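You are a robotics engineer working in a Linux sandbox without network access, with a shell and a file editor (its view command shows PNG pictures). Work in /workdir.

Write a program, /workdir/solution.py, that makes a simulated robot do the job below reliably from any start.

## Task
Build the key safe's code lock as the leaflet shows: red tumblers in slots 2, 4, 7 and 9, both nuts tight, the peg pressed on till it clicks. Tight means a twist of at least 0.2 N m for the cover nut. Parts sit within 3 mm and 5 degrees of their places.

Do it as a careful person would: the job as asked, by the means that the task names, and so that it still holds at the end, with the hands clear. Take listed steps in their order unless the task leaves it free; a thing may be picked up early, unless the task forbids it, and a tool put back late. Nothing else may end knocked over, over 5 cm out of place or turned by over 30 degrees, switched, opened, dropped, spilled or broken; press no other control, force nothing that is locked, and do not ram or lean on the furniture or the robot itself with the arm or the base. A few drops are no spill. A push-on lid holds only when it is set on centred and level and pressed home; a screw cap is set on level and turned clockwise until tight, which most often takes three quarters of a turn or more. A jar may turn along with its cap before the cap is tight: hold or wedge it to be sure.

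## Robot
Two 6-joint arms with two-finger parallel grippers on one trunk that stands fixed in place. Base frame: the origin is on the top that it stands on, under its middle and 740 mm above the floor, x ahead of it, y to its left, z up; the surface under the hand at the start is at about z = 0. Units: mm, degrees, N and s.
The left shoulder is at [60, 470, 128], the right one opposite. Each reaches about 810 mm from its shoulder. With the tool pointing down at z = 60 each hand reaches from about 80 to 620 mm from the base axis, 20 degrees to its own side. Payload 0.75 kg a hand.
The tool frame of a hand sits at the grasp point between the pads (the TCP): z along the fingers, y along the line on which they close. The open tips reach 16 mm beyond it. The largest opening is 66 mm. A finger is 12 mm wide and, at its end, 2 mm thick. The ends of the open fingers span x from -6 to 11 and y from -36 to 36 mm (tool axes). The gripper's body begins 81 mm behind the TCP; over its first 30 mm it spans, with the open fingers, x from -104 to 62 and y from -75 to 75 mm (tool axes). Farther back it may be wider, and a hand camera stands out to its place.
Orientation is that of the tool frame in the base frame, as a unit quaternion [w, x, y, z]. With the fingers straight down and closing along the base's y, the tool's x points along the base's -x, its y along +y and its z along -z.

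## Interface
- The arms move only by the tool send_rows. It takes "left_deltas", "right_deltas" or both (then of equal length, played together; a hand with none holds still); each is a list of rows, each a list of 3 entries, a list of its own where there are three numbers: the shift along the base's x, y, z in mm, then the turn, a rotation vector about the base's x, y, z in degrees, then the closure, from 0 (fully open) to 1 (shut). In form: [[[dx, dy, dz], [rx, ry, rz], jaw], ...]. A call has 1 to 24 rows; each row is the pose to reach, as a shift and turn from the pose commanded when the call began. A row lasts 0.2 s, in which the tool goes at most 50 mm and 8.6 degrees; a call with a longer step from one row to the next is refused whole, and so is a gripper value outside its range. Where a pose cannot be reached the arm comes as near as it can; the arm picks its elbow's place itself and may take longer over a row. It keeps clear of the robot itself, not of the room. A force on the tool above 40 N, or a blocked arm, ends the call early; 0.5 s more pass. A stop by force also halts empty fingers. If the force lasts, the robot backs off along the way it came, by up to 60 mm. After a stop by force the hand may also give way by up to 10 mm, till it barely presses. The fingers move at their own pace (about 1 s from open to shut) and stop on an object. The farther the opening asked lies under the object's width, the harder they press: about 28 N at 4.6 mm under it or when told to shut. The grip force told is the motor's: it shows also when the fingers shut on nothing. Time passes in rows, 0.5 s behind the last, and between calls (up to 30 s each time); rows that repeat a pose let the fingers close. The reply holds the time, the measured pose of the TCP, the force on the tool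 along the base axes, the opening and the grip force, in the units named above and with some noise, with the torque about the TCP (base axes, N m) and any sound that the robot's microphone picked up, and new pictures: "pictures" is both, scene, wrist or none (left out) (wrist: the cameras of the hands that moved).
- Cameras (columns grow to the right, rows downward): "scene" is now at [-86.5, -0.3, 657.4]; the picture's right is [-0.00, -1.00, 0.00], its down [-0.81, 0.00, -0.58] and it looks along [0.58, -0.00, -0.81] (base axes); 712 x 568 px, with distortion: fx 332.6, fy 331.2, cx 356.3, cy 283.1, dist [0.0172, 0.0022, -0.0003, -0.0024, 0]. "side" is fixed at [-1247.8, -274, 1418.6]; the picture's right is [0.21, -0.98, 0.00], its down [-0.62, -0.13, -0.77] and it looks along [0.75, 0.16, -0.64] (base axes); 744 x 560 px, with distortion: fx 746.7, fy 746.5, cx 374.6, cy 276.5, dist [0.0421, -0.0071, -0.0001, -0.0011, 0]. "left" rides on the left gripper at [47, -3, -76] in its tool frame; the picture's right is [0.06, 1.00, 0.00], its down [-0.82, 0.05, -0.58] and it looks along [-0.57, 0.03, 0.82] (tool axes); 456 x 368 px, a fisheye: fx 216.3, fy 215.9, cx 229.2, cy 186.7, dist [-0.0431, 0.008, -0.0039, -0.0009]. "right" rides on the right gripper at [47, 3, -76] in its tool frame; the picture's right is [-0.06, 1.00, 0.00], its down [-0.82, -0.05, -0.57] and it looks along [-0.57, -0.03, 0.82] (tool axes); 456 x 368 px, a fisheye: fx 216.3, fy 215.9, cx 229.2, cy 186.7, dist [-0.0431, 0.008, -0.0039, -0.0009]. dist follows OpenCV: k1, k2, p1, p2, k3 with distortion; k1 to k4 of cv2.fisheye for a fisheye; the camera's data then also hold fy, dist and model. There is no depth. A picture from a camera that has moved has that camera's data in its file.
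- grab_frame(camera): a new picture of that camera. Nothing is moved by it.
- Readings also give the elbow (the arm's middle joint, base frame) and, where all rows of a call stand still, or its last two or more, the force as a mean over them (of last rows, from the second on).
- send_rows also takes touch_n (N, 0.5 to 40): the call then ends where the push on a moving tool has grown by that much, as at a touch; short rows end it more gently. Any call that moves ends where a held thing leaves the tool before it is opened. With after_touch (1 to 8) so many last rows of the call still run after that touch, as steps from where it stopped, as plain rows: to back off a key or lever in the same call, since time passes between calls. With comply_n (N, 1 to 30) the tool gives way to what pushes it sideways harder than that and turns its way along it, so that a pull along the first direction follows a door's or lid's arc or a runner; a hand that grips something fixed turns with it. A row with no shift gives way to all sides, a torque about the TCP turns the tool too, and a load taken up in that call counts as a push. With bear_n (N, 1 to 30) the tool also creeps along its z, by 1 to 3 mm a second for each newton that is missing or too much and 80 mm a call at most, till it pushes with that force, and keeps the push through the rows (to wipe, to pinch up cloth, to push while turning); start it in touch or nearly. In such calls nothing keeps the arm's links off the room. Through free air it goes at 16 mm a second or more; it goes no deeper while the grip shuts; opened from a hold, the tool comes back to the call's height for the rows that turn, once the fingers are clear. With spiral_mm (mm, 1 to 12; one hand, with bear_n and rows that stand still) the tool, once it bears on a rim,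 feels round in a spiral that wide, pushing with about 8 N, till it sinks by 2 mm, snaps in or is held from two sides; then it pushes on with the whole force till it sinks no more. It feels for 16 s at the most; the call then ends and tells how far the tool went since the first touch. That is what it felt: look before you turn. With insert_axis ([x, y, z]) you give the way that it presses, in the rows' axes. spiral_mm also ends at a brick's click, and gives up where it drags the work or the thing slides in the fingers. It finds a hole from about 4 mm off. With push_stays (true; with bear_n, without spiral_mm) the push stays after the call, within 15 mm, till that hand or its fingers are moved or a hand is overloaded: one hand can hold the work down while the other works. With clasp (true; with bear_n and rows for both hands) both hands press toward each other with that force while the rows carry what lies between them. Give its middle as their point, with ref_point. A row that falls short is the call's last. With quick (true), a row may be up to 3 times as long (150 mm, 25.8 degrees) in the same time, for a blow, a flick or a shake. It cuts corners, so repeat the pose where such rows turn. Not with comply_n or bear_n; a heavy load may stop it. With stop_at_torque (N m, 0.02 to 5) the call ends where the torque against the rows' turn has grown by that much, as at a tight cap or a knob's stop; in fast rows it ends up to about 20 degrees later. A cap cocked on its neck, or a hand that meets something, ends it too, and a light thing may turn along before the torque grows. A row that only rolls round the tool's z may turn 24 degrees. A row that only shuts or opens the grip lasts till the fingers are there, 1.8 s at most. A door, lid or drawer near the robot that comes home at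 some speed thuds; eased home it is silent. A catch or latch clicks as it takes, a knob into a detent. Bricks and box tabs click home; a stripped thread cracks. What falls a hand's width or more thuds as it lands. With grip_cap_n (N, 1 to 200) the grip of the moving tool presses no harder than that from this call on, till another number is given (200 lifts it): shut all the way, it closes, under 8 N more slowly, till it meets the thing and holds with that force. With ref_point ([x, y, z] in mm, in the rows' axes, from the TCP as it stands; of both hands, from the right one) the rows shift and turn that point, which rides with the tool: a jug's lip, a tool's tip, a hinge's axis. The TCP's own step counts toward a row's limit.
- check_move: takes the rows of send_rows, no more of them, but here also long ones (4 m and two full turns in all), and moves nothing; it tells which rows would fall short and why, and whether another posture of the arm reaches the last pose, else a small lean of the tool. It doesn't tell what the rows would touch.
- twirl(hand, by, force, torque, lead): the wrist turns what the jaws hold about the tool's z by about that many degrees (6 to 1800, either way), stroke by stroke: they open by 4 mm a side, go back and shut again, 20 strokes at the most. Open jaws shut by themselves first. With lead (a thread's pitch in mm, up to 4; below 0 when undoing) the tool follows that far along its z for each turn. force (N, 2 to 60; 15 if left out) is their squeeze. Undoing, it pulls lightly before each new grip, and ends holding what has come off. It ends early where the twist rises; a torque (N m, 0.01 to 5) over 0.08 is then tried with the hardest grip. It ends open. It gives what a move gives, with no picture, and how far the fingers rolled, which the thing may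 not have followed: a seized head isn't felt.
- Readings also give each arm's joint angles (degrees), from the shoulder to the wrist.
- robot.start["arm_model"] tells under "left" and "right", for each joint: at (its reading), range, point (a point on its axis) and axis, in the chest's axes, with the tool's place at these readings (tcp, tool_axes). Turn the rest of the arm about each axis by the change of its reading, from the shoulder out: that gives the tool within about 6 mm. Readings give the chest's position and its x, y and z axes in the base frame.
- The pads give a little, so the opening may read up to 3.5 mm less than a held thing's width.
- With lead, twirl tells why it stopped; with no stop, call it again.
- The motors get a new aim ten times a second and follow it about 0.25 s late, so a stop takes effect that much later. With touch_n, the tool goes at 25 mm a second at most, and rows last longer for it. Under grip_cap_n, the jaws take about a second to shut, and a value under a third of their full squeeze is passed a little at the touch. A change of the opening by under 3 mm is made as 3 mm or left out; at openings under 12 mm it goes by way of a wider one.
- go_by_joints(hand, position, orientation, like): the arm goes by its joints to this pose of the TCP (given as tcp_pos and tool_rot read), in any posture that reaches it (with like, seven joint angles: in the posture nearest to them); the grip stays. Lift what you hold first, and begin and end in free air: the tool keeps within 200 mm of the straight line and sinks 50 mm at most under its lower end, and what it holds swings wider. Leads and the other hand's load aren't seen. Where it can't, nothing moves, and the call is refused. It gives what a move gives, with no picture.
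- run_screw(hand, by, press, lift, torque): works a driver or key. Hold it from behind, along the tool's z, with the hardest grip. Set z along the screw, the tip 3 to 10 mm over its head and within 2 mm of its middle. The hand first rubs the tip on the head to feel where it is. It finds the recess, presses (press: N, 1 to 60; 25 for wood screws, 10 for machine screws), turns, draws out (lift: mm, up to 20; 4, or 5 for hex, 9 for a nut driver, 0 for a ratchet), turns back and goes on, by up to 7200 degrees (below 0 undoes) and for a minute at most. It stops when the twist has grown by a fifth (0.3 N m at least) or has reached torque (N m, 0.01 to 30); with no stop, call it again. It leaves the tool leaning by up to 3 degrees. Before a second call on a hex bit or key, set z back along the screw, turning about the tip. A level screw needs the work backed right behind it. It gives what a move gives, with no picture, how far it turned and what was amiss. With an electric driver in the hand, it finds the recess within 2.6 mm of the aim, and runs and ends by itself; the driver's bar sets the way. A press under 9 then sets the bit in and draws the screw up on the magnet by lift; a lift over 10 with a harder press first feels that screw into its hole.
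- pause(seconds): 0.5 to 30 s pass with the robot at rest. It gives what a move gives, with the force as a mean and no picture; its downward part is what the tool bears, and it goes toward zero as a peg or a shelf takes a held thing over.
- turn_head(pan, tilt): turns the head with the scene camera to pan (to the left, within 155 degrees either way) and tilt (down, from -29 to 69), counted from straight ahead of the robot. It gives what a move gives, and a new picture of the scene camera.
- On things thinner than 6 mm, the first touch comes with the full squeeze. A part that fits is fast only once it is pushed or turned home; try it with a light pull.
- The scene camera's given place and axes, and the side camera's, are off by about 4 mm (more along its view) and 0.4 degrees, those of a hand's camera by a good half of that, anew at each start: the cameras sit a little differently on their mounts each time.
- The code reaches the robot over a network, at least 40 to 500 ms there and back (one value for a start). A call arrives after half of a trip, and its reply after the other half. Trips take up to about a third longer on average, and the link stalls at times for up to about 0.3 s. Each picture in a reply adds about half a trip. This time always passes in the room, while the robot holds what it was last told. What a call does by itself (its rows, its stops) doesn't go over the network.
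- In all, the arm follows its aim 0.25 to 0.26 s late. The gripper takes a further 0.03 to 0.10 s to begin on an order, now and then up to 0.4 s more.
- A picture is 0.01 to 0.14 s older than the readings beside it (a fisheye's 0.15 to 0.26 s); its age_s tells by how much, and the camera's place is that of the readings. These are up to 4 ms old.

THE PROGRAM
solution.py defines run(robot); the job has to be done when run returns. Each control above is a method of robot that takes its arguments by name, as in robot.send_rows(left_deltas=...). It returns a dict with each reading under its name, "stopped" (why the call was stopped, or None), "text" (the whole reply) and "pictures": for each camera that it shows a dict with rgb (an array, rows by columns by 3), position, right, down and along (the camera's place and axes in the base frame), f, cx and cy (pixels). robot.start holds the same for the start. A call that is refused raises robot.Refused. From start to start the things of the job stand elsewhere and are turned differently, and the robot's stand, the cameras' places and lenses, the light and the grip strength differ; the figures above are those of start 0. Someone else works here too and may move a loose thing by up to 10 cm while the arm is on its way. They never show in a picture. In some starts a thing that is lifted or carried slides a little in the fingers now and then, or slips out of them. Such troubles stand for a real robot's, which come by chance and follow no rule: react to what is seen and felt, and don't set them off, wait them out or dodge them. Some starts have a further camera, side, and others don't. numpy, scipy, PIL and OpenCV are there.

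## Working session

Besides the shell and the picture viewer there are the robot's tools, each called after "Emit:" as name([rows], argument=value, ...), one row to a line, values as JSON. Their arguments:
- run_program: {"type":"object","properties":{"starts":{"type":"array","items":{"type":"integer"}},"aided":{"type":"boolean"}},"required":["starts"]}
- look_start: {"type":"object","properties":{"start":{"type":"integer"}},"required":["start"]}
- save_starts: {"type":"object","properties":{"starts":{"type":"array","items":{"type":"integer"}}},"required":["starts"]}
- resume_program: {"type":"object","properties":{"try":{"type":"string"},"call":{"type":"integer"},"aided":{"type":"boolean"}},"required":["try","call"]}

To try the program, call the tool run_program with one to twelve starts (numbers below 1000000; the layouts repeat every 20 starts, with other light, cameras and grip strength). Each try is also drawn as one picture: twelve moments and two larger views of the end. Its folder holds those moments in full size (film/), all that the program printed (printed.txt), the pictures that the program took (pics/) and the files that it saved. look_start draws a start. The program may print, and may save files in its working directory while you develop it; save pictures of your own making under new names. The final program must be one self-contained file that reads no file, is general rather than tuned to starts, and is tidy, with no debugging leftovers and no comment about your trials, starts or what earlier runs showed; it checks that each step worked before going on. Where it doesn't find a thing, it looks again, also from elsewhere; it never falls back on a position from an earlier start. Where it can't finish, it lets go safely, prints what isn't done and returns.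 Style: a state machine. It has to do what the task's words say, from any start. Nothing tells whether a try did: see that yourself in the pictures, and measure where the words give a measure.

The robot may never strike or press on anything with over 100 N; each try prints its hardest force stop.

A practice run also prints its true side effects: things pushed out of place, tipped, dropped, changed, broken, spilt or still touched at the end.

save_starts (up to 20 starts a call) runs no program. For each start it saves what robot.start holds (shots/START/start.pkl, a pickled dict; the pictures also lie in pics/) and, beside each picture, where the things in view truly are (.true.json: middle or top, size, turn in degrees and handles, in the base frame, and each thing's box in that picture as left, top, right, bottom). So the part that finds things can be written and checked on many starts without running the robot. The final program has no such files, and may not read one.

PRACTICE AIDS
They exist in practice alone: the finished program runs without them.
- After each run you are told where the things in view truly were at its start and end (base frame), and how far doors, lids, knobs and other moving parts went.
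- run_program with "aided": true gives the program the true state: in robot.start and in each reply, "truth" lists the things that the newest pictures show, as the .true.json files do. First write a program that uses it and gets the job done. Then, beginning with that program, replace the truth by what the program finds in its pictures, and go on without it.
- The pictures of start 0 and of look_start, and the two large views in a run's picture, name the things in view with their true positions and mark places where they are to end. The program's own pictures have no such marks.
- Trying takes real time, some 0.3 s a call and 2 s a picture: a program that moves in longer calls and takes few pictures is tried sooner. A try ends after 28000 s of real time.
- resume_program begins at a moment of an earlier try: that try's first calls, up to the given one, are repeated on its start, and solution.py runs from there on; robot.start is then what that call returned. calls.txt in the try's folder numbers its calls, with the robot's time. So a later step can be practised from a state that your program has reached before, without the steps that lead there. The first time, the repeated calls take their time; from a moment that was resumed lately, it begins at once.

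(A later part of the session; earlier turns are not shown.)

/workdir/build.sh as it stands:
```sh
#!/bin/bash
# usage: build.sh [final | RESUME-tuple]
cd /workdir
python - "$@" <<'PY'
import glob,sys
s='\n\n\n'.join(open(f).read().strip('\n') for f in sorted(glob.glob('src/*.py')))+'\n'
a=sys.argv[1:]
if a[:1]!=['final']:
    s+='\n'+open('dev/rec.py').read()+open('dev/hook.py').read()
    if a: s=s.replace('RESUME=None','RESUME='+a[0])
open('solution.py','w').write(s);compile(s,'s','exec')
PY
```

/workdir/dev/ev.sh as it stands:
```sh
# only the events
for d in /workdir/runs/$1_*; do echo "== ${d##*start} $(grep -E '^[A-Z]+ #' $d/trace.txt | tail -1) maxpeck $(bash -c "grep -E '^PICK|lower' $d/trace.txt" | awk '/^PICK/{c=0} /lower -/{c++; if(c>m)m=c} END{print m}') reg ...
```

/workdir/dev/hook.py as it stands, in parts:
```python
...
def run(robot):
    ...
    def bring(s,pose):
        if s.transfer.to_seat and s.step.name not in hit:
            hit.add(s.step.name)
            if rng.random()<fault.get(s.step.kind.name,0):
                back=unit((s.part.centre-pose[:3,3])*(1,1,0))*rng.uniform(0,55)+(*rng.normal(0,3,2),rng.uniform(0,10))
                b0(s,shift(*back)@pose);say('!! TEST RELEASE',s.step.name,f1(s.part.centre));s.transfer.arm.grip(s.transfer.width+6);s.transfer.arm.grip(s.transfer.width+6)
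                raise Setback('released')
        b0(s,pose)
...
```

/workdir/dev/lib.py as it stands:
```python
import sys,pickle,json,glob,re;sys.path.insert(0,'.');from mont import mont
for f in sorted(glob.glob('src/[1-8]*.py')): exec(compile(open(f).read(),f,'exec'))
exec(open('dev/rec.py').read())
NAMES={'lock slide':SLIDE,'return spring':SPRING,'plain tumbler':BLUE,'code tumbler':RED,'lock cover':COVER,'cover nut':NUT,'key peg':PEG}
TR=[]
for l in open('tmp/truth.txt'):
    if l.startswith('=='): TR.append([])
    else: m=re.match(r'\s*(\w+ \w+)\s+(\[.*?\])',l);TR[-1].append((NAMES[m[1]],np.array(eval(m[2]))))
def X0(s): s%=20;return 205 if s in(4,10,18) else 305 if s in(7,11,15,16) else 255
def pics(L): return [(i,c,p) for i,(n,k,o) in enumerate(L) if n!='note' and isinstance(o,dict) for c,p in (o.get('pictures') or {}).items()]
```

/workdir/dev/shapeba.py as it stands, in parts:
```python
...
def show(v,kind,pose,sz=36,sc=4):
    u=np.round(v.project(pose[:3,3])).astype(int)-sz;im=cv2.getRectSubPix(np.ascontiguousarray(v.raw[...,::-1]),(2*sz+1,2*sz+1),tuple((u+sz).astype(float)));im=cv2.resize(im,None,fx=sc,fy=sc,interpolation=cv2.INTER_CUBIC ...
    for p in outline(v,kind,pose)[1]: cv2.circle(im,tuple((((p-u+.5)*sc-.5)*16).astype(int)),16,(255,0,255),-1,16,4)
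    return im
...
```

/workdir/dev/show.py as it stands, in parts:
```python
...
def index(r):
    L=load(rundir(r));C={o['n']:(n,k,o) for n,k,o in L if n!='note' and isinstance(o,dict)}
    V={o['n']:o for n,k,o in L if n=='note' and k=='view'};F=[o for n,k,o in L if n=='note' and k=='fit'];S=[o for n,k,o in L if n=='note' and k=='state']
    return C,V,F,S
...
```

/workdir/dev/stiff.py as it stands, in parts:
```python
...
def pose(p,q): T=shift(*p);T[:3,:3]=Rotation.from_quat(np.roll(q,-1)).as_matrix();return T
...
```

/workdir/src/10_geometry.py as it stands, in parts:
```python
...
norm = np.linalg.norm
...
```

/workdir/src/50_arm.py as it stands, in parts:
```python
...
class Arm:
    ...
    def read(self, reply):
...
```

Emit:
run_program(starts=[88,89,90,91,92,93,94,95,96,97,98,99], aided=true)

```text
start 88: the program ran to its end; ended at 1154 s after 525 calls; force stops 0; side effects: none; picture: runs/049_start88/film.png
truly, at the start (base frame, mm): lock slide middle [359.0, 209.0, 24.0], turned -139.0 degrees; return spring middle [409.0, -56.0, 25.0], turned 144.0 degrees; plain tumbler middle [396.0, 273.0, 26.0], turned 23.0 degrees; code tumbler middle [281.0, 370.0, 4.0], turned 63.0 degrees; plain tumbler middle [166.0, 217.0, 26.0], turned -105.0 degrees; code tumbler middle [130.0, 198.0, 14.0], turned 155.0 degrees; plain tumbler middle [324.0, 145.0, 26.0], turned 0.0 degrees; plain tumbler middle [112.0, -64.0, 14.0], turned 116.0 degrees; code tumbler middle [300.0, 150.0, 26.0], turned -90.0 degrees; plain tumbler middle [124.0, 141.0, 14.0], turned -75.0 degrees; code tumbler middle [179.0, 340.0, 26.0], turned 9.0 degrees; plain tumbler middle [357.0, 371.0, 7.0], turned 4.0 degrees; lock cover middle [225.0, -235.0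, 33.0], turned -90.0 degrees; cover nut middle [355.0, -216.0, 19.0], turned -101.0 degrees; cover nut middle [308.0, -288.0, 19.0], turned -45.0 degrees; key peg middle [350.0, -328.0, 21.0], turned 143.0 degrees
truly, at the end (base frame, mm): lock cover middle [255.0, 0.0, 66.0], turned -90.0 degrees; cover nut middle [255.0, 83.0, 64.0], turned -85.0 degrees; cover nut middle [255.0, -83.0, 64.0], turned -34.0 degrees; key peg middle [255.0, 0.0, 85.0], turned 144.0 degrees; letter box door of flat 7 middle [212.0, -596.0, 267.0], turned to 0.0 degrees (shut 0.0, open 88.0); letter flap of flat 7 middle [212.0, -596.0, 300.0], turned to -0.0 degrees (shut 0.0, open 80.0); letter box door of flat 5 middle [212.0, -596.0, 392.0], turned to 0.0 degrees (shut 0.0, open 88.0); letter flap of flat 5 middle [212.0, -596.0, 425.0], turned to -0.0 degrees (shut 0.0, open 80.0); letter box lock of flat 7 middle [112.0, -610.0, 250.0], turned to 0.0 degrees (shut 0.0, open 90.0); letter box lock of flat 5 middle [112.0, -610.0, 375.0], turned to 0.0 degrees (shut 0.0, open 90.0); key safe lock leaflet middle [578.0, 69.0, 133.0], turned -89.0 degrees
truly, parts that move: letter box door of flat 7 turns from 0 (shut) to 88 (open) degrees: 0 at the start, 0 to 0 on the way, 0 at the end; letter flap of flat 7 turns from 0 (shut) to 80 (open) degrees: -0 at the start, -0 to -0 on the way, -0 at the end; letter box door of flat 5 turns from 0 (shut) to 88 (open) degrees: 0 at the start, 0 to 0 on the way, 0 at the end; letter box lock of flat 7 turns from 0 (shut) to 90 (open) degrees: 0 at the start, 0 to 0 on the way, 0 at the end; letter box lock of flat 5 turns from 0 (shut) to 90 (open) degrees: 0 at the start, 0 to 0 on the way, 0 at the end; letter flap of flat 5 turns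 from 0 (shut) to 80 (open) degrees: -0 at the start, -0 to -0 on the way, -0 at the end
done 16 calls 525 attempts [2, 3, 2, 2, 2, 2, 2, 2, 2, 2, 2, 2, 2, 2, 2, 2]

start 89: the program ran to its end; ended at 1224 s after 688 calls; force stops 0; side effects: none; picture: runs/049_start89/film.png
truly, at the start (base frame, mm): lock slide middle [395.0, -164.0, 24.0], turned -35.0 degrees; return spring middle [390.0, 191.0, 25.0], turned -68.0 degrees; plain tumbler middle [290.0, 338.0, 26.0], turned -39.0 degrees; code tumbler middle [431.0, 222.0, 26.0], turned 83.0 degrees; plain tumbler middle [249.0, 144.0, 26.0], turned -28.0 degrees; code tumbler middle [120.0, 275.0, 14.0], turned -102.0 degrees; plain tumbler middle [263.0, 257.0, 26.0], turned 76.0 degrees; plain tumbler middle [115.0, 97.0, 4.0], turned -175.0 degrees; code tumbler middle [389.0, 349.0, 26.0], turned 59.0 degrees; plain tumbler middle [248.0, 198.0, 26.0], turned -174.0 degrees; code tumbler middle [207.0, 372.0, 4.0], turned -20.0 degrees; plain tumbler middle [337.0, 251.0, 26.0], turned -46.0 degrees; lock cover middle [225.0, -235.0, 33.0], turned -90.0 degrees; cover nut middle [343.0, 116.0, 19.0], turned 167.0 degrees; cover nut middle [330.0, -348.0, 19.0], turned -90.0 degrees; key peg middle [388.0, -278.0, 21.0], turned 148.0 degrees
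truly, at the end (base frame, mm): lock cover middle [255.0, -1.0, 66.0], turned -90.0 degrees; cover nut middle [255.0, 82.0, 64.0], turned 154.0 degrees; cover nut middle [254.0, -84.0, 64.0], turned -69.0 degrees; key peg middle [255.0, -1.0, 84.0], turned 139.0 degrees; letter box door of flat 7 middle [212.0, -596.0, 267.0], turned to 0.0 degrees (shut 0.0, open 88.0)
truly, parts that move: letter box door of flat 7 turns from 0 (shut) to 88 (open) degrees: 0 at the start, 0 to 0 on the way, 0 at the end; letter flap of flat 7 turns from 0 (shut) to 80 (open) degrees: -0 at the start, -0 to -0 on the way, -0 at the end; letter box door of flat 5 turns from 0 (shut) to 88 (open) degrees: 0 at the start, 0 to 0 on the way, 0 at the end; letter box lock of flat 7 turns from 0 (shut) to 90 (open) degrees: 0 at the start, 0 to 0 on the way, 0 at the end; letter flap of flat 5 turns from 0 (shut) to 80 (open) degrees: -0 at the start, -0 to -0 on the way, -0 at the end
done 16 calls 688 attempts [2, 2, 2, 2, 5, 9, 2, 2, 2, 2, 2, 3, 2, 2, 3, 2]

start 90: the program ran to its end; ended at 1104 s after 530 calls; force stops 0; side effects: none; picture: runs/049_start90/film.png
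truly, at the start (base frame, mm): lock slide middle [320.0, 157.0, 24.0], turned 24.0 degrees; return spring middle [283.0, 14.0, 25.0], turned 174.0 degrees; plain tumbler middle [303.0, 230.0, 26.0], turned 50.0 degrees; code tumbler middle [223.0, 192.0, 26.0], turned -103.0 degrees; plain tumbler middle [129.0, 239.0, 26.0], turned -148.0 degrees; code tumbler middle [134.0, 155.0, 26.0], turned 72.0 degrees; plain tumbler middle [242.0, 335.0, 26.0], turned -79.0 degrees; plain tumbler middle [194.0, 182.0, 26.0], turned -124.0 degrees; code tumbler middle [355.0, 300.0, 26.0], turned 90.0 degrees; plain tumbler middle [99.0, 84.0, 26.0], turned -46.0 degrees; code tumbler middle [69.0, 168.0, 4.0], turned -106.0 degrees; plain tumbler middle [204.0, 134.0, 26.0], turned 33.0 degrees; lock cover middle [175.0, -235.0, 33.0], turned -90.0 degrees; cover nut middle [368.0, -170.0, 19.0], turned 26.0 degrees; cover nut middle [260.0, -171.0, 19.0], turned -71.0 degrees; key peg middle [295.0, -339.0, 21.0], turned 67.0 degrees
truly, at the end (base frame, mm): lock slide middle [205.0, 11.0, 36.0], turned -90.0 degrees; return spring middle [205.0, -55.0, 37.0], turned 138.0 degrees; plain tumbler middle [176.0, 0.0, 38.0], turned 89.0 degrees; code tumbler middle [232.0, -25.0, 38.0], turned -90.0 degrees; plain tumbler middle [177.0, 50.0, 38.0], turned -91.0 degrees; code tumbler middle [233.0, 25.0, 38.0], turned 90.0 degrees; plain tumbler middle [177.0, -50.0, 38.0], turned -90.0 degrees; plain tumbler middle [233.0, -51.0, 38.0], turned -90.0 degrees; code tumbler middle [177.0, 25.0, 38.0], turned 88.0 degrees; plain tumbler middle [233.0, -1.0, 38.0], turned -90.0 degrees; code tumbler middle [176.0, -25.0, 38.0], turned 89.0 degrees; plain tumbler middle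 [233.0, 49.0, 38.0], turned 90.0 degrees; lock cover middle [205.0, 0.0, 66.0], turned -90.0 degrees; cover nut middle [204.0, -84.0, 64.0], turned 45.0 degrees; cover nut middle [205.0, 82.0, 64.0], turned -69.0 degrees; key peg middle [204.0, -1.0, 85.0], turned -11.0 degrees
done 16 calls 530 attempts [2, 2, 2, 2, 2, 2, 2, 2, 2, 2, 2, 2, 2, 2, 2, 2]

start 91: the program ran to its end; ended at 1052 s after 562 calls; force stops 0; side effects: none; picture: runs/049_start91/film.png
truly, at the start (base frame, mm): lock slide middle [436.0, 79.0, 24.0], turned 21.0 degrees; return spring middle [477.0, 140.0, 25.0], turned 0.0 degrees; plain tumbler middle [449.0, 259.0, 26.0], turned 179.0 degrees; code tumbler middle [308.0, 248.0, 26.0], turned 131.0 degrees; plain tumbler middle [179.0, 68.0, 14.0], turned 151.0 degrees; code tumbler middle [178.0, -7.0, 14.0], turned -132.0 degrees; plain tumbler middle [371.0, 348.0, 26.0], turned -157.0 degrees; plain tumbler middle [183.0, -150.0, 14.0], turned 177.0 degrees; code tumbler middle [389.0, 280.0, 26.0], turned -92.0 degrees; plain tumbler middle [217.0, 313.0, 26.0], turned -170.0 degrees; code tumbler middle [294.0, 336.0, 26.0], turned -73.0 degrees; plain tumbler middle [378.0, 223.0, 26.0], turned 135.0 degrees; lock cover middle [275.0, -235.0, 33.0], turned -90.0 degrees; cover nut middle [465.0, -185.0, 19.0], turned -157.0 degrees; cover nut middle [444.0, -345.0, 19.0], turned -164.0 degrees; key peg middle [372.0, -222.0, 21.0], turned 179.0 degrees
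truly, at the end (base frame, mm): lock cover middle [305.0, 0.0, 66.0], turned -90.0 degrees; cover nut middle [305.0, 82.0, 64.0], turned -150.0 degrees; cover nut middle [305.0, -84.0, 64.0], turned -146.0 degrees; key peg middle [305.0, 0.0, 85.0], turned 166.0 degrees; letter box door of flat 7 middle [262.0, -596.0, 267.0], turned to 0.0 degrees (shut 0.0, open 88.0); letter flap of flat 7 middle [262.0, -596.0, 300.0], turned to -0.0 degrees (shut 0.0, open 80.0); letter box door of flat 5 middle [262.0, -596.0, 392.0], turned to 0.0 degrees (shut 0.0, open 88.0); letter box lock of flat 7 middle [162.0, -610.0, 250.0], turned to 0.0 degrees (shut 0.0, open 90.0); letter flap of flat 5 middle [262.0, -596.0, 425.0], turned to -0.0 degrees (shut 0.0, open 80.0); letter box door of flat 8 middle [-8.0, -596.0, 267.0], turned to 0.0 degrees (shut 0.0, open 88.0); letter flap of flat 8 middle [-8.0, -596.0, 300.0], turned to -0.0 degrees (shut 0.0, open 80.0)
truly, parts that move: letter box door of flat 7 turns from 0 (shut) to 88 (open) degrees: 0 at the start, 0 to 0 on the way, 0 at the end; letter flap of flat 7 turns from 0 (shut) to 80 (open) degrees: -0 at the start, -0 to -0 on the way, -0 at the end; letter box door of flat 5 turns from 0 (shut) to 88 (open) degrees: 0 at the start, 0 to 0 on the way, 0 at the end; letter box lock of flat 7 turns from 0 (shut) to 90 (open) degrees: 0 at the start, 0 to 0 on the way, 0 at the end; letter flap of flat 5 turns from 0 (shut) to 80 (open) degrees: -0 at the start, -0 to -0 on the way, -0 at the end; letter box door of flat 8 turns from 0 (shut) to 88 (open) degrees: 0 at the start, 0 to 0 on the way, 0 at the end; letter flap of flat 8 turns from 0 (shut) to 80 (open) degrees: -0 at the start, -0 to -0 on the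 way, -0 at the end; letter box lock of flat 5 turns from 0 (shut) to 90 (open) degrees: 0 at the start, 0 to 0 on the way, 0 at the end
done 16 calls 562 attempts [2, 2, 2, 2, 2, 2, 2, 2, 2, 2, 2, 2, 2, 2, 2, 2]

start 92: the program ran to its end; ended at 980 s after 542 calls; force stops 0; side effects: none; picture: runs/049_start92/film.png
truly, at the start (base frame, mm): lock slide middle [400.0, -44.0, 24.0], turned 53.0 degrees; return spring middle [396.0, 100.0, 25.0], turned 144.0 degrees; plain tumbler middle [388.0, 318.0, 26.0], turned 4.0 degrees; code tumbler middle [338.0, 282.0, 26.0], turned -19.0 degrees; plain tumbler middle [166.0, 56.0, 26.0], turned -27.0 degrees; code tumbler middle [165.0, 122.0, 26.0], turned 28.0 degrees; plain tumbler middle [250.0, 156.0, 26.0], turned 162.0 degrees; plain tumbler middle [120.0, 66.0, 14.0], turned 27.0 degrees; code tumbler middle [377.0, 236.0, 26.0], turned -51.0 degrees; plain tumbler middle [232.0, 383.0, 4.0], turned 12.0 degrees; code tumbler middle [174.0, -4.0, 26.0], turned 134.0 degrees; plain tumbler middle [251.0, 347.0, 26.0], turned -179.0 degrees; lock cover middle [225.0, -235.0, 33.0], turned -90.0 degrees; cover nut middle [432.0, -182.0, 19.0], turned 117.0 degrees; cover nut middle [307.0, -136.0, 19.0], turned -67.0 degrees; key peg middle [401.0, -276.0, 21.0], turned -12.0 degrees
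truly, at the end (base frame, mm): lock cover middle [256.0, 0.0, 66.0], turned -90.0 degrees; cover nut middle [255.0, -83.0, 64.0], turned 125.0 degrees; cover nut middle [255.0, 83.0, 64.0], turned -63.0 degrees; key peg middle [256.0, 0.0, 85.0], turned 163.0 degrees; letter box door of flat 7 middle [212.0, -596.0, 267.0], turned to 0.0 degrees (shut 0.0, open 88.0); key safe lock leaflet middle [586.0, 58.0, 133.0], turned -90.0 degrees
truly, parts that move: letter box door of flat 7 turns from 0 (shut) to 88 (open) degrees: 0 at the start, 0 to 0 on the way, 0 at the end; letter flap of flat 7 turns from 0 (shut) to 80 (open) degrees: -0 at the start, -0 to -0 on the way, -0 at the end; letter box door of flat 5 turns from 0 (shut) to 88 (open) degrees: 0 at the start, 0 to 0 on the way, 0 at the end
done 16 calls 542 attempts [2, 2, 2, 2, 2, 2, 2, 2, 2, 2, 2, 3, 2, 2, 2, 2]

start 93: the program ran to its end; ended at 1251 s after 562 calls; force stops 0; side effects: none; picture: runs/049_start93/film.png
truly, at the start (base frame, mm): lock slide middle [401.0, -184.0, 24.0], turned -123.0 degrees; return spring middle [429.0, -2.0, 25.0], turned -89.0 degrees; plain tumbler middle [329.0, -17.0, 26.0], turned -178.0 degrees; code tumbler middle [325.0, 190.0, 26.0], turned 131.0 degrees; plain tumbler middle [111.0, 345.0, 7.0], turned 75.0 degrees; code tumbler middle [122.0, 252.0, 7.0], turned 90.0 degrees; plain tumbler middle [325.0, 279.0, 26.0], turned 83.0 degrees; plain tumbler middle [228.0, 122.0, 26.0], turned -70.0 degrees; code tumbler middle [379.0, 241.0, 26.0], turned 88.0 degrees; plain tumbler middle [176.0, 341.0, 26.0], turned 169.0 degrees; code tumbler middle [145.0, 180.0, 26.0], turned -21.0 degrees; plain tumbler middle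 [384.0, 332.0, 26.0], turned -91.0 degrees; lock cover middle [225.0, -235.0, 33.0], turned -90.0 degrees; cover nut middle [395.0, -71.0, 19.0], turned 64.0 degrees; cover nut middle [358.0, -321.0, 19.0], turned -145.0 degrees; key peg middle [369.0, -275.0, 21.0], turned -149.0 degrees
truly, at the end (base frame, mm): lock cover middle [256.0, 1.0, 66.0], turned -90.0 degrees; cover nut middle [255.0, 83.0, 64.0], turned 75.0 degrees; cover nut middle [255.0, -83.0, 64.0], turned -122.0 degrees; key peg middle [256.0, 1.0, 85.0], turned -4.0 degrees; letter box door of flat 7 middle [212.0, -596.0, 267.0], turned to 0.0 degrees (shut 0.0, open 88.0); key safe lock leaflet middle [589.0, 131.0, 133.0], turned -93.0 degrees
truly, parts that move: letter box door of flat 7 turns from 0 (shut) to 88 (open) degrees: 0 at the start, 0 to 0 on the way, 0 at the end
done 16 calls 562 attempts [2, 8, 2, 2, 2, 2, 2, 2, 2, 2, 2, 3, 2, 2, 2, 2]

start 94: the program ran to its end; ended at 1141 s after 605 calls; force stops 0; side effects: none; picture: runs/049_start94/film.png
truly, at the start (base frame, mm): lock slide middle [434.0, -48.0, 24.0], turned -121.0 degrees; return spring middle [379.0, 98.0, 25.0], turned 5.0 degrees; plain tumbler middle [354.0, 320.0, 26.0], turned -153.0 degrees; code tumbler middle [429.0, 244.0, 26.0], turned 12.0 degrees; plain tumbler middle [122.0, 254.0, 4.0], turned -178.0 degrees; code tumbler middle [155.0, 79.0, 26.0], turned 31.0 degrees; plain tumbler middle [387.0, 242.0, 26.0], turned 122.0 degrees; plain tumbler middle [237.0, 272.0, 26.0], turned -129.0 degrees; code tumbler middle [258.0, 312.0, 26.0], turned 17.0 degrees; plain tumbler middle [155.0, 146.0, 26.0], turned 136.0 degrees; code tumbler middle [119.0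, 188.0, 4.0], turned 74.0 degrees; plain tumbler middle [407.0, 283.0, 26.0], turned -50.0 degrees; lock cover middle [225.0, -235.0, 33.0], turned -90.0 degrees; cover nut middle [380.0, -166.0, 19.0], turned 40.0 degrees; cover nut middle [337.0, -360.0, 9.0], turned -132.0 degrees; key peg middle [304.0, -195.0, 21.0], turned -168.0 degrees
truly, at the end (base frame, mm): lock slide middle [255.0, 10.0, 36.0], turned -90.0 degrees; return spring middle [255.0, -55.0, 37.0], turned -19.0 degrees; plain tumbler middle [227.0, 0.0, 38.0], turned -90.0 degrees; code tumbler middle [227.0, -25.0, 38.0], turned 91.0 degrees; plain tumbler middle [227.0, -50.0, 38.0], turned 91.0 degrees; code tumbler middle [283.0, 25.0, 38.0], turned 91.0 degrees; plain tumbler middle [283.0, 0.0, 38.0], turned 90.0 degrees; code tumbler middle [282.0, -25.0, 38.0], turned 90.0 degrees; code tumbler middle [227.0, 25.0, 38.0], turned -91.0 degrees; plain tumbler middle [227.0, 50.0, 38.0], turned -90.0 degrees; lock cover middle [254.0, 0.0, 66.0], turned -90.0 degrees; cover nut middle [255.0, 83.0, 64.0], turned 61.0 degrees; cover nut middle [255.0, -83.0, 64.0], turned 10.0 degrees; key peg middle [254.0, 0.0, 85.0], turned 163.0 degrees; letter box door of flat 7 middle [212.0, -596.0, 267.0], turned to 0.0 degrees (shut 0.0, open 88.0); letter flap of flat 7 middle [212.0, -596.0, 300.0], turned to -0.0 degrees (shut 0.0, open 80.0)
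truly, parts that move: letter box door of flat 7 turns from 0 (shut) to 88 (open) degrees: 0 at the start, 0 to 0 on the way, 0 at the end; letter flap of flat 7 turns from 0 (shut) to 80 (open) degrees: -0 at the start, -0 to -0 on the way, -0 at the end
done 16 calls 605 attempts [2, 2, 2, 2, 3, 2, 2, 2, 2, 2, 2, 3, 2, 2, 2, 2]

start 95: the program ran to its end; ended at 1171 s after 593 calls; force stops 0; side effects: none; picture: runs/049_start95/film.png
truly, at the start (base frame, mm): lock slide middle [430.0, 50.0, 24.0], turned 149.0 degrees; return spring middle [481.0, 115.0, 25.0], turned -63.0 degrees; plain tumbler middle [396.0, 334.0, 26.0], turned -23.0 degrees; code tumbler middle [390.0, 303.0, 16.0], turned -177.0 degrees; plain tumbler middle [208.0, -40.0, 26.0], turned -29.0 degrees; code tumbler middle [234.0, 317.0, 26.0], turned 41.0 degrees; plain tumbler middle [375.0, 161.0, 26.0], turned -94.0 degrees; plain tumbler middle [222.0, 217.0, 26.0], turned 165.0 degrees; code tumbler middle [393.0, 244.0, 26.0], turned -141.0 degrees; plain tumbler middle [291.0, 167.0, 26.0], turned -121.0 degrees; code tumbler middle [214.0, 65.0, 26.0], turned -106.0 degrees; plain tumbler middle [304.0, 289.0, 26.0], turned -29.0 degrees; lock cover middle [275.0, -235.0, 33.0], turned -90.0 degrees; cover nut middle [423.0, -152.0, 19.0], turned -147.0 degrees; cover nut middle [482.0, -299.0, 19.0], turned -76.0 degrees; key peg middle [418.0, -378.0, 9.0], turned 140.0 degrees
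truly, at the end (base frame, mm): plain tumbler middle [333.0, 0.0, 38.0], turned -90.0 degrees; plain tumbler middle [333.0, 50.0, 38.0], turned -90.0 degrees; code tumbler middle [333.0, -25.0, 38.0], turned -90.0 degrees; plain tumbler middle [333.0, -50.0, 38.0], turned -90.0 degrees; code tumbler middle [333.0, 25.0, 38.0], turned -90.0 degrees; lock cover middle [305.0, -1.0, 66.0], turned -90.0 degrees; cover nut middle [305.0, 83.0, 64.0], turned -135.0 degrees; cover nut middle [305.0, -83.0, 64.0], turned -50.0 degrees; key peg middle [305.0, -1.0, 85.0], turned 48.0 degrees; letter box door of flat 7 middle [262.0, -596.0, 267.0], turned to 0.0 degrees (shut 0.0, open 88.0); letter flap of flat 7 middle [262.0, -596.0, 300.0], turned to -0.0 degrees (shut 0.0, open 80.0); letter box door of flat 5 middle [262.0, -596.0, 392.0], turned to 0.0 degrees (shut 0.0, open 88.0); letter box lock of flat 7 middle [162.0, -610.0, 250.0], turned to 0.0 degrees (shut 0.0, open 90.0); letter flap of flat 5 middle [262.0, -596.0, 425.0], turned to -0.0 degrees (shut 0.0, open 80.0); letter box door of flat 8 middle [-8.0, -596.0, 267.0], turned to 0.0 degrees (shut 0.0, open 88.0)
truly, parts that move: letter box door of flat 7 turns from 0 (shut) to 88 (open) degrees: 0 at the start, 0 to 0 on the way, 0 at the end; letter flap of flat 7 turns from 0 (shut) to 80 (open) degrees: -0 at the start, -0 to -0 on the way, -0 at the end; letter box door of flat 5 turns from 0 (shut) to 88 (open) degrees: 0 at the start, 0 to 0 on the way, 0 at the end; letter box lock of flat 7 turns from 0 (shut) to 90 (open) degrees: 0 at the start, 0 to 0 on the way, 0 at the end; letter flap of flat 5 turns from 0 (shut) to 80 (open) degrees: -0 at the start, -0 to -0 on the way, -0 at the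 end; letter box door of flat 8 turns from 0 (shut) to 88 (open) degrees: 0 at the start, 0 to 0 on the way, 0 at the end; letter flap of flat 8 turns from 0 (shut) to 80 (open) degrees: -0 at the start, -0 to -0 on the way, -0 at the end
done 16 calls 593 attempts [2, 2, 2, 2, 2, 2, 2, 2, 2, 2, 2, 2, 2, 2, 2, 3]

start 96: the program ran to its end; ended at 1015 s after 503 calls; force stops 0; side effects: none; picture: runs/049_start96/film.png
truly, at the start (base frame, mm): lock slide middle [474.0, -32.0, 24.0], turned 171.0 degrees; return spring middle [489.0, 203.0, 25.0], turned 67.0 degrees; plain tumbler middle [312.0, 182.0, 26.0], turned 39.0 degrees; code tumbler middle [388.0, 266.0, 26.0], turned 162.0 degrees; plain tumbler middle [174.0, 307.0, 14.0], turned -77.0 degrees; code tumbler middle [171.0, 123.0, 14.0], turned 124.0 degrees; plain tumbler middle [321.0, 263.0, 26.0], turned 101.0 degrees; plain tumbler middle [176.0, 348.0, 14.0], turned -10.0 degrees; code tumbler middle [438.0, 267.0, 26.0], turned 13.0 degrees; plain tumbler middle [164.0, 41.0, 4.0], turned 169.0 degrees; code tumbler middle [285.0, 261.0, 26.0], turned 2.0 degrees; plain tumbler middle [466.0, 255.0, 26.0], turned 1.0 degrees; lock cover middle [275.0, -235.0, 33.0], turned -90.0 degrees; cover nut middle [428.0, -136.0, 19.0], turned -84.0 degrees; cover nut middle [476.0, -227.0, 19.0], turned -19.0 degrees; key peg middle [418.0, -267.0, 21.0], turned 90.0 degrees
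truly, at the end (base frame, mm): lock slide middle [305.0, 11.0, 36.0], turned -90.0 degrees; return spring middle [305.0, -56.0, 37.0], turned 29.0 degrees; plain tumbler middle [333.0, 49.0, 38.0], turned 90.0 degrees; plain tumbler middle [277.0, 50.0, 38.0], turned -90.0 degrees; plain tumbler middle [333.0, -1.0, 38.0], turned 90.0 degrees; plain tumbler middle [277.0, -50.0, 38.0], turned -91.0 degrees; code tumbler middle [277.0, -26.0, 38.0], turned 90.0 degrees; plain tumbler middle [277.0, 0.0, 38.0], turned 90.0 degrees; code tumbler middle [333.0, -25.0, 38.0], turned 90.0 degrees; plain tumbler middle [333.0, -50.0, 38.0], turned -90.0 degrees; lock cover middle [305.0, 0.0, 66.0], turned -90.0 degrees; cover nut middle [305.0, 83.0, 64.0], turned -67.0 degrees; cover nut middle [305.0, -83.0, 64.0], turned -33.0 degrees; key peg middle [305.0, -1.0, 85.0], turned -48.0 degrees; letter box door of flat 7 middle [262.0, -596.0, 267.0], turned to 0.0 degrees (shut 0.0, open 88.0); letter flap of flat 7 middle [262.0, -596.0, 300.0], turned to -0.0 degrees (shut 0.0, open 80.0)
truly, parts that move: letter box door of flat 7 turns from 0 (shut) to 88 (open) degrees: 0 at the start, 0 to 0 on the way, 0 at the end; letter flap of flat 7 turns from 0 (shut) to 80 (open) degrees: -0 at the start, -0 to -0 on the way, -0 at the end
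done 16 calls 503 attempts [2, 4, 2, 2, 2, 2, 2, 2, 2, 2, 2, 2, 2, 2, 3, 2]

start 97: the program ran to its end; ended at 1427 s after 733 calls; force stops 0; side effects: none; picture: runs/049_start97/film.png
truly, at the start (base frame, mm): lock slide middle [377.0, 159.0, 24.0], turned 142.0 degrees; return spring middle [473.0, 10.0, 7.0], turned -90.0 degrees; plain tumbler middle [328.0, 27.0, 26.0], turned 49.0 degrees; code tumbler middle [380.0, 371.0, 4.0], turned -98.0 degrees; plain tumbler middle [116.0, 59.0, 14.0], turned -46.0 degrees; code tumbler middle [132.0, 140.0, 14.0], turned -104.0 degrees; plain tumbler middle [268.0, 348.0, 26.0], turned 23.0 degrees; plain tumbler middle [117.0, -40.0, 4.0], turned -171.0 degrees; code tumbler middle [290.0, 371.0, 4.0], turned 168.0 degrees; plain tumbler middle [112.0, 166.0, 14.0], turned -63.0 degrees; code tumbler middle [111.0, 211.0, 4.0], turned -160.0 degrees; plain tumbler middle [402.0, 271.0, 26.0], turned 124.0 degrees; lock cover middle [225.0, -235.0, 33.0], turned -90.0 degrees; cover nut middle [370.0, -151.0, 19.0], turned -100.0 degrees; cover nut middle [434.0, -318.0, 19.0], turned -91.0 degrees; key peg middle [404.0, -233.0, 21.0], turned 58.0 degrees
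truly, at the end (base frame, mm): lock slide middle [255.0, 10.0, 36.0], turned 90.0 degrees; code tumbler middle [227.0, -25.0, 38.0], turned 89.0 degrees; plain tumbler middle [282.0, 0.0, 38.0], turned -90.0 degrees; code tumbler middle [282.0, 24.0, 38.0], turned -90.0 degrees; plain tumbler middle [226.0, -50.0, 38.0], turned 92.0 degrees; plain tumbler middle [226.0, 0.0, 38.0], turned -91.0 degrees; code tumbler middle [226.0, 24.0, 38.0], turned 90.0 degrees; plain tumbler middle [283.0, -50.0, 38.0], turned 90.0 degrees; code tumbler middle [282.0, -25.0, 38.0], turned -90.0 degrees; plain tumbler middle [227.0, 50.0, 38.0], turned 90.0 degrees; lock cover middle [254.0, 0.0, 66.0], turned -90.0 degrees; cover nut middle [255.0, 83.0, 64.0], turned -91.0 degrees; cover nut middle [254.0, -83.0, 64.0], turned -75.0 degrees; key peg middle [254.0, 0.0, 84.0], turned -27.0 degrees; letter box door of flat 7 middle [212.0, -596.0, 267.0], turned to 0.0 degrees (shut 0.0, open 88.0); letter flap of flat 7 middle [212.0, -596.0, 300.0], turned to -0.0 degrees (shut 0.0, open 80.0)
truly, parts that move: letter box door of flat 7 turns from 0 (shut) to 88 (open) degrees: 0 at the start, 0 to 0 on the way, 0 at the end; letter flap of flat 7 turns from 0 (shut) to 80 (open) degrees: -0 at the start, -0 to -0 on the way, -0 at the end
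done 16 calls 733 attempts [2, 18, 2, 3, 3, 2, 2, 2, 2, 2, 5, 2, 2, 2, 2, 2]

start 98: the program ran to its end; ended at 1753 s after 713 calls; force stops 0; side effects: none; picture: runs/049_start98/film.png
truly, at the start (base frame, mm): lock slide middle [353.0, 184.0, 24.0], turned -43.0 degrees; return spring middle [424.0, 59.0, 7.0], turned 88.0 degrees; plain tumbler middle [202.0, 287.0, 26.0], turned 156.0 degrees; code tumbler middle [361.0, 260.0, 26.0], turned 178.0 degrees; plain tumbler middle [70.0, -24.0, 14.0], turned 148.0 degrees; code tumbler middle [198.0, 215.0, 16.0], turned -5.0 degrees; plain tumbler middle [290.0, 259.0, 26.0], turned 51.0 degrees; plain tumbler middle [93.0, 164.0, 26.0], turned -75.0 degrees; code tumbler middle [335.0, 320.0, 26.0], turned 160.0 degrees; plain tumbler middle [120.0, 247.0, 26.0], turned 79.0 degrees; code tumbler middle [177.0, 349.0, 26.0], turned -157.0 degrees; plain tumbler middle [226.0, 146.0, 26.0], turned -49.0 degrees; lock cover middle [175.0, -235.0, 33.0], turned -90.0 degrees; cover nut middle [432.0, -51.0, 14.0], turned -100.0 degrees; cover nut middle [382.0, -294.0, 19.0], turned -122.0 degrees; key peg middle [374.0, -253.0, 21.0], turned -141.0 degrees
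truly, at the end (base frame, mm): code tumbler middle [233.0, 24.0, 38.0], turned -90.0 degrees; plain tumbler middle [233.0, 0.0, 38.0], turned 90.0 degrees; code tumbler middle [233.0, -25.0, 38.0], turned -90.0 degrees; plain tumbler middle [233.0, 49.0, 38.0], turned 90.0 degrees; lock cover middle [205.0, -1.0, 66.0], turned -90.0 degrees; cover nut middle [204.0, -84.0, 64.0], turned 91.0 degrees; cover nut middle [205.0, 82.0, 64.0], turned -121.0 degrees; key peg middle [204.0, -1.0, 85.0], turned 14.0 degrees; letter box door of flat 7 middle [162.0, -596.0, 267.0], turned to 0.0 degrees (shut 0.0, open 88.0); letter flap of flat 7 middle [162.0, -596.0, 300.0], turned to -0.0 degrees (shut 0.0, open 80.0); letter box door of flat 5 middle [162.0, -596.0, 392.0], turned to 0.0 degrees (shut 0.0, open 88.0)
truly, parts that move: letter box door of flat 7 turns from 0 (shut) to 88 (open) degrees: 0 at the start, 0 to 0 on the way, 0 at the end; letter flap of flat 7 turns from 0 (shut) to 80 (open) degrees: -0 at the start, -0 to -0 on the way, -0 at the end; letter box door of flat 5 turns from 0 (shut) to 88 (open) degrees: 0 at the start, 0 to 0 on the way, 0 at the end; letter box lock of flat 7 turns from 0 (shut) to 90 (open) degrees: 0 at the start, 0 to 0 on the way, 0 at the end
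done 16 calls 713 attempts [2, 18, 2, 2, 2, 2, 2, 2, 2, 2, 2, 2, 2, 2, 4, 2]

start 99: the program ran to its end; ended at 1178 s after 523 calls; force stops 0; side effects: none; picture: runs/049_start99/film.png
truly, at the start (base frame, mm): lock slide middle [373.0, 84.0, 24.0], turned -109.0 degrees; return spring middle [437.0, -93.0, 25.0], turned 47.0 degrees; plain tumbler middle [314.0, 340.0, 26.0], turned 154.0 degrees; code tumbler middle [252.0, 142.0, 26.0], turned -99.0 degrees; plain tumbler middle [243.0, 307.0, 26.0], turned 155.0 degrees; code tumbler middle [121.0, 281.0, 14.0], turned 92.0 degrees; plain tumbler middle [354.0, 290.0, 26.0], turned -126.0 degrees; plain tumbler middle [172.0, -28.0, 26.0], turned 27.0 degrees; code tumbler middle [258.0, 219.0, 26.0], turned 102.0 degrees; plain tumbler middle [111.0, 73.0, 7.0], turned 89.0 degrees; code tumbler middle [243.0, 335.0, 26.0], turned 4.0 degrees; plain tumbler middle [255.0, 261.0, 26.0], turned -68.0 degrees; lock cover middle [225.0, -235.0, 33.0], turned -90.0 degrees; cover nut middle [404.0, -142.0, 19.0], turned -61.0 degrees; cover nut middle [326.0, -344.0, 19.0], turned 63.0 degrees; key peg middle [392.0, -227.0, 21.0], turned -133.0 degrees
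truly, at the end (base frame, mm): lock cover middle [256.0, 0.0, 66.0], turned -90.0 degrees; cover nut middle [255.0, 83.0, 64.0], turned -36.0 degrees; cover nut middle [255.0, -83.0, 64.0], turned 84.0 degrees; key peg middle [256.0, 0.0, 85.0], turned -112.0 degrees; letter box door of flat 7 middle [212.0, -596.0, 267.0], turned to 0.0 degrees (shut 0.0, open 88.0); letter flap of flat 7 middle [212.0, -596.0, 300.0], turned to -0.0 degrees (shut 0.0, open 80.0)
truly, parts that move: letter box door of flat 7 turns from 0 (shut) to 88 (open) degrees: 0 at the start, 0 to 0 on the way, 0 at the end; letter flap of flat 7 turns from 0 (shut) to 80 (open) degrees: -0 at the start, -0 to -0 on the way, -0 at the end
done 16 calls 523 attempts [2, 2, 2, 2, 2, 2, 2, 2, 2, 2, 3, 2, 2, 2, 2, 3]
```

```bash
cd /workdir; bash dev/ev.sh 049; cat dev/tq.sh; bash dev/tq.sh 049 | cut -c1-200
```

```text
== 88 FINISH #524 t1150 []  maxpeck 4 regNONE 0
== 89 FINISH #687 t1220 []  maxpeck 4 regNONE 1
 #125{pick: the fingers do not get round the red tumbler} #185{pick: the fingers do not get round the red tumbler} #214{pick: the fingers do not get round the red tumbler}
== 90 FINISH #529 t1099 []  maxpeck 4 regNONE 5
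== 91 FINISH #561 t1048 []  maxpeck 6 regNONE 6
== 92 FINISH #541 t977 []  maxpeck 1 regNONE 3
== 93 FINISH #561 t1247 []  maxpeck 6 regNONE 6
== 94 FINISH #604 t1137 []  maxpeck 7 regNONE 1
== 95 FINISH #592 t1167 []  maxpeck 8 regNONE 8
 SEARCH#498
== 96 FINISH #502 t1011 []  maxpeck 1 regNONE 7
== 97 FINISH #732 t1424 []  maxpeck 7 regNONE 12
 SEARCH#87
== 98 FINISH #712 t1749 []  maxpeck 1 regNONE 2
 SEARCH#100
== 99 FINISH #522 t1174 []  maxpeck 2 regNONE 7
for d in /workdir/runs/$1_*; do echo -n "== ${d##*start}"; awk '/^TIGHTEN/{on=1;printf "\nT:";k=0} /^SURVEY|^RECOVER/{on=0} on&&/roll/{sub(/M/,"",$5);k++; if(k<=4){f+=$5/4; if(k==4)printf " |f%.0f:",100*f} else printf " %.0f",100*$5} on&&/follow_nut/{k=0;f=0}' $d/trace.txt; echo; done
== 88
T: |f9: 25 23 30 34 48 56
T: |f9: 45 53
== 89
T: |f12: 26 14 9 22 29 35 |f12: 38 44 32 34 31 23 |f10: 22 19 23 38 30 27 |f10: 28 45 37 33 18 22
T: |f11: 30 32 40 34 26 25 |f12: 30 29 26 20 45 55
== 90
T: |f11: 42 52
T: |f13: 44 38 34 29 25 41 |f12: 42 53
== 91
T: |f10: 41 50
T: |f10: 44 35 27 24 21 34 |f8: 38 56
== 92
T: |f9: 37 32 25 24 16 26 |f6: 28 41 44
T: |f10: 29 26 21 16 18 33 |f8: 34 43 41
== 93
T: |f9: 20 32 50 52
T: |f9: 40 52
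== 94
T: |f11: 37 36 31 29 34 36 |f12: 43 52
T: |f12: 42 46
== 95
T: |f12: 21 17 33 37 39 52
T: |f10: 18 26 29 38 42 53
== 96
T: |f10: 36 41 43
T: |f11: 41 50
== 97
T: |f10: 33 39 32 29 23 24 |f10: 30 42 52
T: |f9: 29 24 20 36 43 51
== 98
T: |f8: 17 8 24 38 39 38 |f12: 37 32 38 28 15 18 |f10: 18 29 43 41 31 15 |f8: 37 28 28 16 17 11
T: |f10: 30 34 32 33 29 24 |f6: 31 22 21 24 41 35 |f8: 36 31 30 28 21 20 |f6: 25 17 20 21 38 45
== 99
T: |f11: 46 48
T: |f8: 46 49
```

```bash
cd /workdir && cat > dev/t_nut.py <<'E'
exec(open('dev/show.py').read())
for r in sys.argv[1:]:
    C,V,F,S=index(r)
    for i,s in enumerate(S):
        if s['state']!='TIGHTEN': continue
        y=83 if not s['snap']['steps'][13][1] else -83;out=[];last=None
        for n in range(s['n']-8,S[i+1]['n']+3):
            o=C.get(n,[0,0,{}])[2];t=[t for t in o.get('truth') or [] if t['name']=='cover nut' and abs(t['centre'][1]-y)<5 and t['centre'][2]>55]
            c=[t for t in o.get('truth') or [] if t['name']=='lock cover']
            if t and o.get('pictures'):
                k=[k for k in t[0] if 'turn' in k or 'yaw' in k][0]
                x=f"{t[0][k]}/{c[0][k] if c else ''}"
                if x!=last: out.append(f'#{n-s["n"]}:{x}')
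                last=x
        print(r,y,*out)
print(t[0] if t else '')
E
python dev/t_nut.py 049/88 049/89 049/90 049/91 049/92 049/93 049/95 049/96 049/97 049/98 049/99
```

```text
049/88 83 #-6:-17.0/-90.0 #1:-76.0/-90.0 #19:-85.0/-90.0
049/88 -83 #-6:50.0/-90.0 #1:-29.0/-90.0 #15:-34.0/-90.0
049/89 83 #-6:-134.0/-90.0 #1:161.0/-90.0 #16:157.0/-90.0 #33:155.0/-90.0 #48:154.0/-90.0
049/89 -83 #-6:16.0/-90.0 #1:-63.0/-90.0 #18:-68.0/-90.0 #36:-69.0/-90.0
049/90 83 #-6:12.0/-90.0 #1:-67.0/-90.0 #13:-69.0/-90.0
049/90 -83 #-6:118.0/-90.0 #1:47.0/-90.0 #34:45.0/-90.0
049/91 83 #-6:-70.0/-90.0 #1:-143.0/-90.0 #13:-150.0/-90.0
049/91 -83 #-6:-74.0/-90.0 #1:-145.0/-90.0 #18:-146.0/-90.0
049/92 83 #-6:11.0/-90.0 #1:-60.0/-90.0 #16:-61.0/-90.0 #29:-63.0/-90.0
049/92 -83 #-6:-157.0/-90.0 #1:133.0/-90.0 #20:130.0/-90.0 #35:125.0/-90.0
049/93 83 #-6:162.0/-90.0 #1:78.0/-90.0 #15:75.0/-90.0
049/93 -83 #-6:-38.0/-90.0 #1:-115.0/-90.0 #15:-122.0/-90.0
049/95 83 #-6:-64.0/-90.0 #1:-127.0/-90.0 #17:-135.0/-90.0
049/95 -83 #-6:29.0/-90.0 #1:-38.0/-90.0 #19:-50.0/-90.0
049/96 83 #-6:17.0/-90.0 #1:-60.0/-90.0 #14:-67.0/-90.0
049/96 -83 #-6:50.0/-90.0 #1:-30.0/-90.0 #15:-33.0/-90.0
049/97 83 #-6:-15.0/-90.0 #1:-79.0/-90.0 #18:-88.0/-90.0 #31:-91.0/-90.0
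049/97 -83 #-6:3.0/-90.0 #1:-70.0/-90.0 #19:-75.0/-90.0
049/98 83 #-6:-50.0/-90.0 #1:-116.0/-90.0 #16:-119.0/-90.0 #31:-120.0/-90.0 #62:-121.0/-90.0
049/98 -83 #-6:177.0/-90.0 #1:97.0/-90.0 #18:93.0/-90.0 #33:92.0/-90.0 #48:91.0/-90.0
049/99 83 #-6:44.0/-90.0 #1:-31.0/-90.0 #13:-36.0/-90.0
049/99 -83 #-6:167.0/-90.0 #1:87.0/-90.0 #15:84.0/-90.0
{'name': 'cover nut', 'centre': [255.0, -83.0, 64.0], 'size': [26.0, 26.0, 13.0], 'yaw': 84.0, 'tilt': 0, 'foot_top_z': [57.0, 70.0]}
```

```bash
cd /workdir && python - <<'E'
import sys;sys.path.insert(0,'dev');from ed import sub
sub('/workdir/dev/hook.py','*rng.uniform(0,55)+','*rng.uniform(0,min(130,norm((s.part.centre-pose[:3,3])[:2])))+')
E
echo '{"slide":.6,"spring":.6,"red tumbler":.25,"blue tumbler":.25,"cover":.7,"nut":.4,"peg":.6}' > dev/fault.txt; ./build.sh; rm -rf runs/0[0-2]*/pics runs/03[0-8]*/pics
```

```text
(no output)
```

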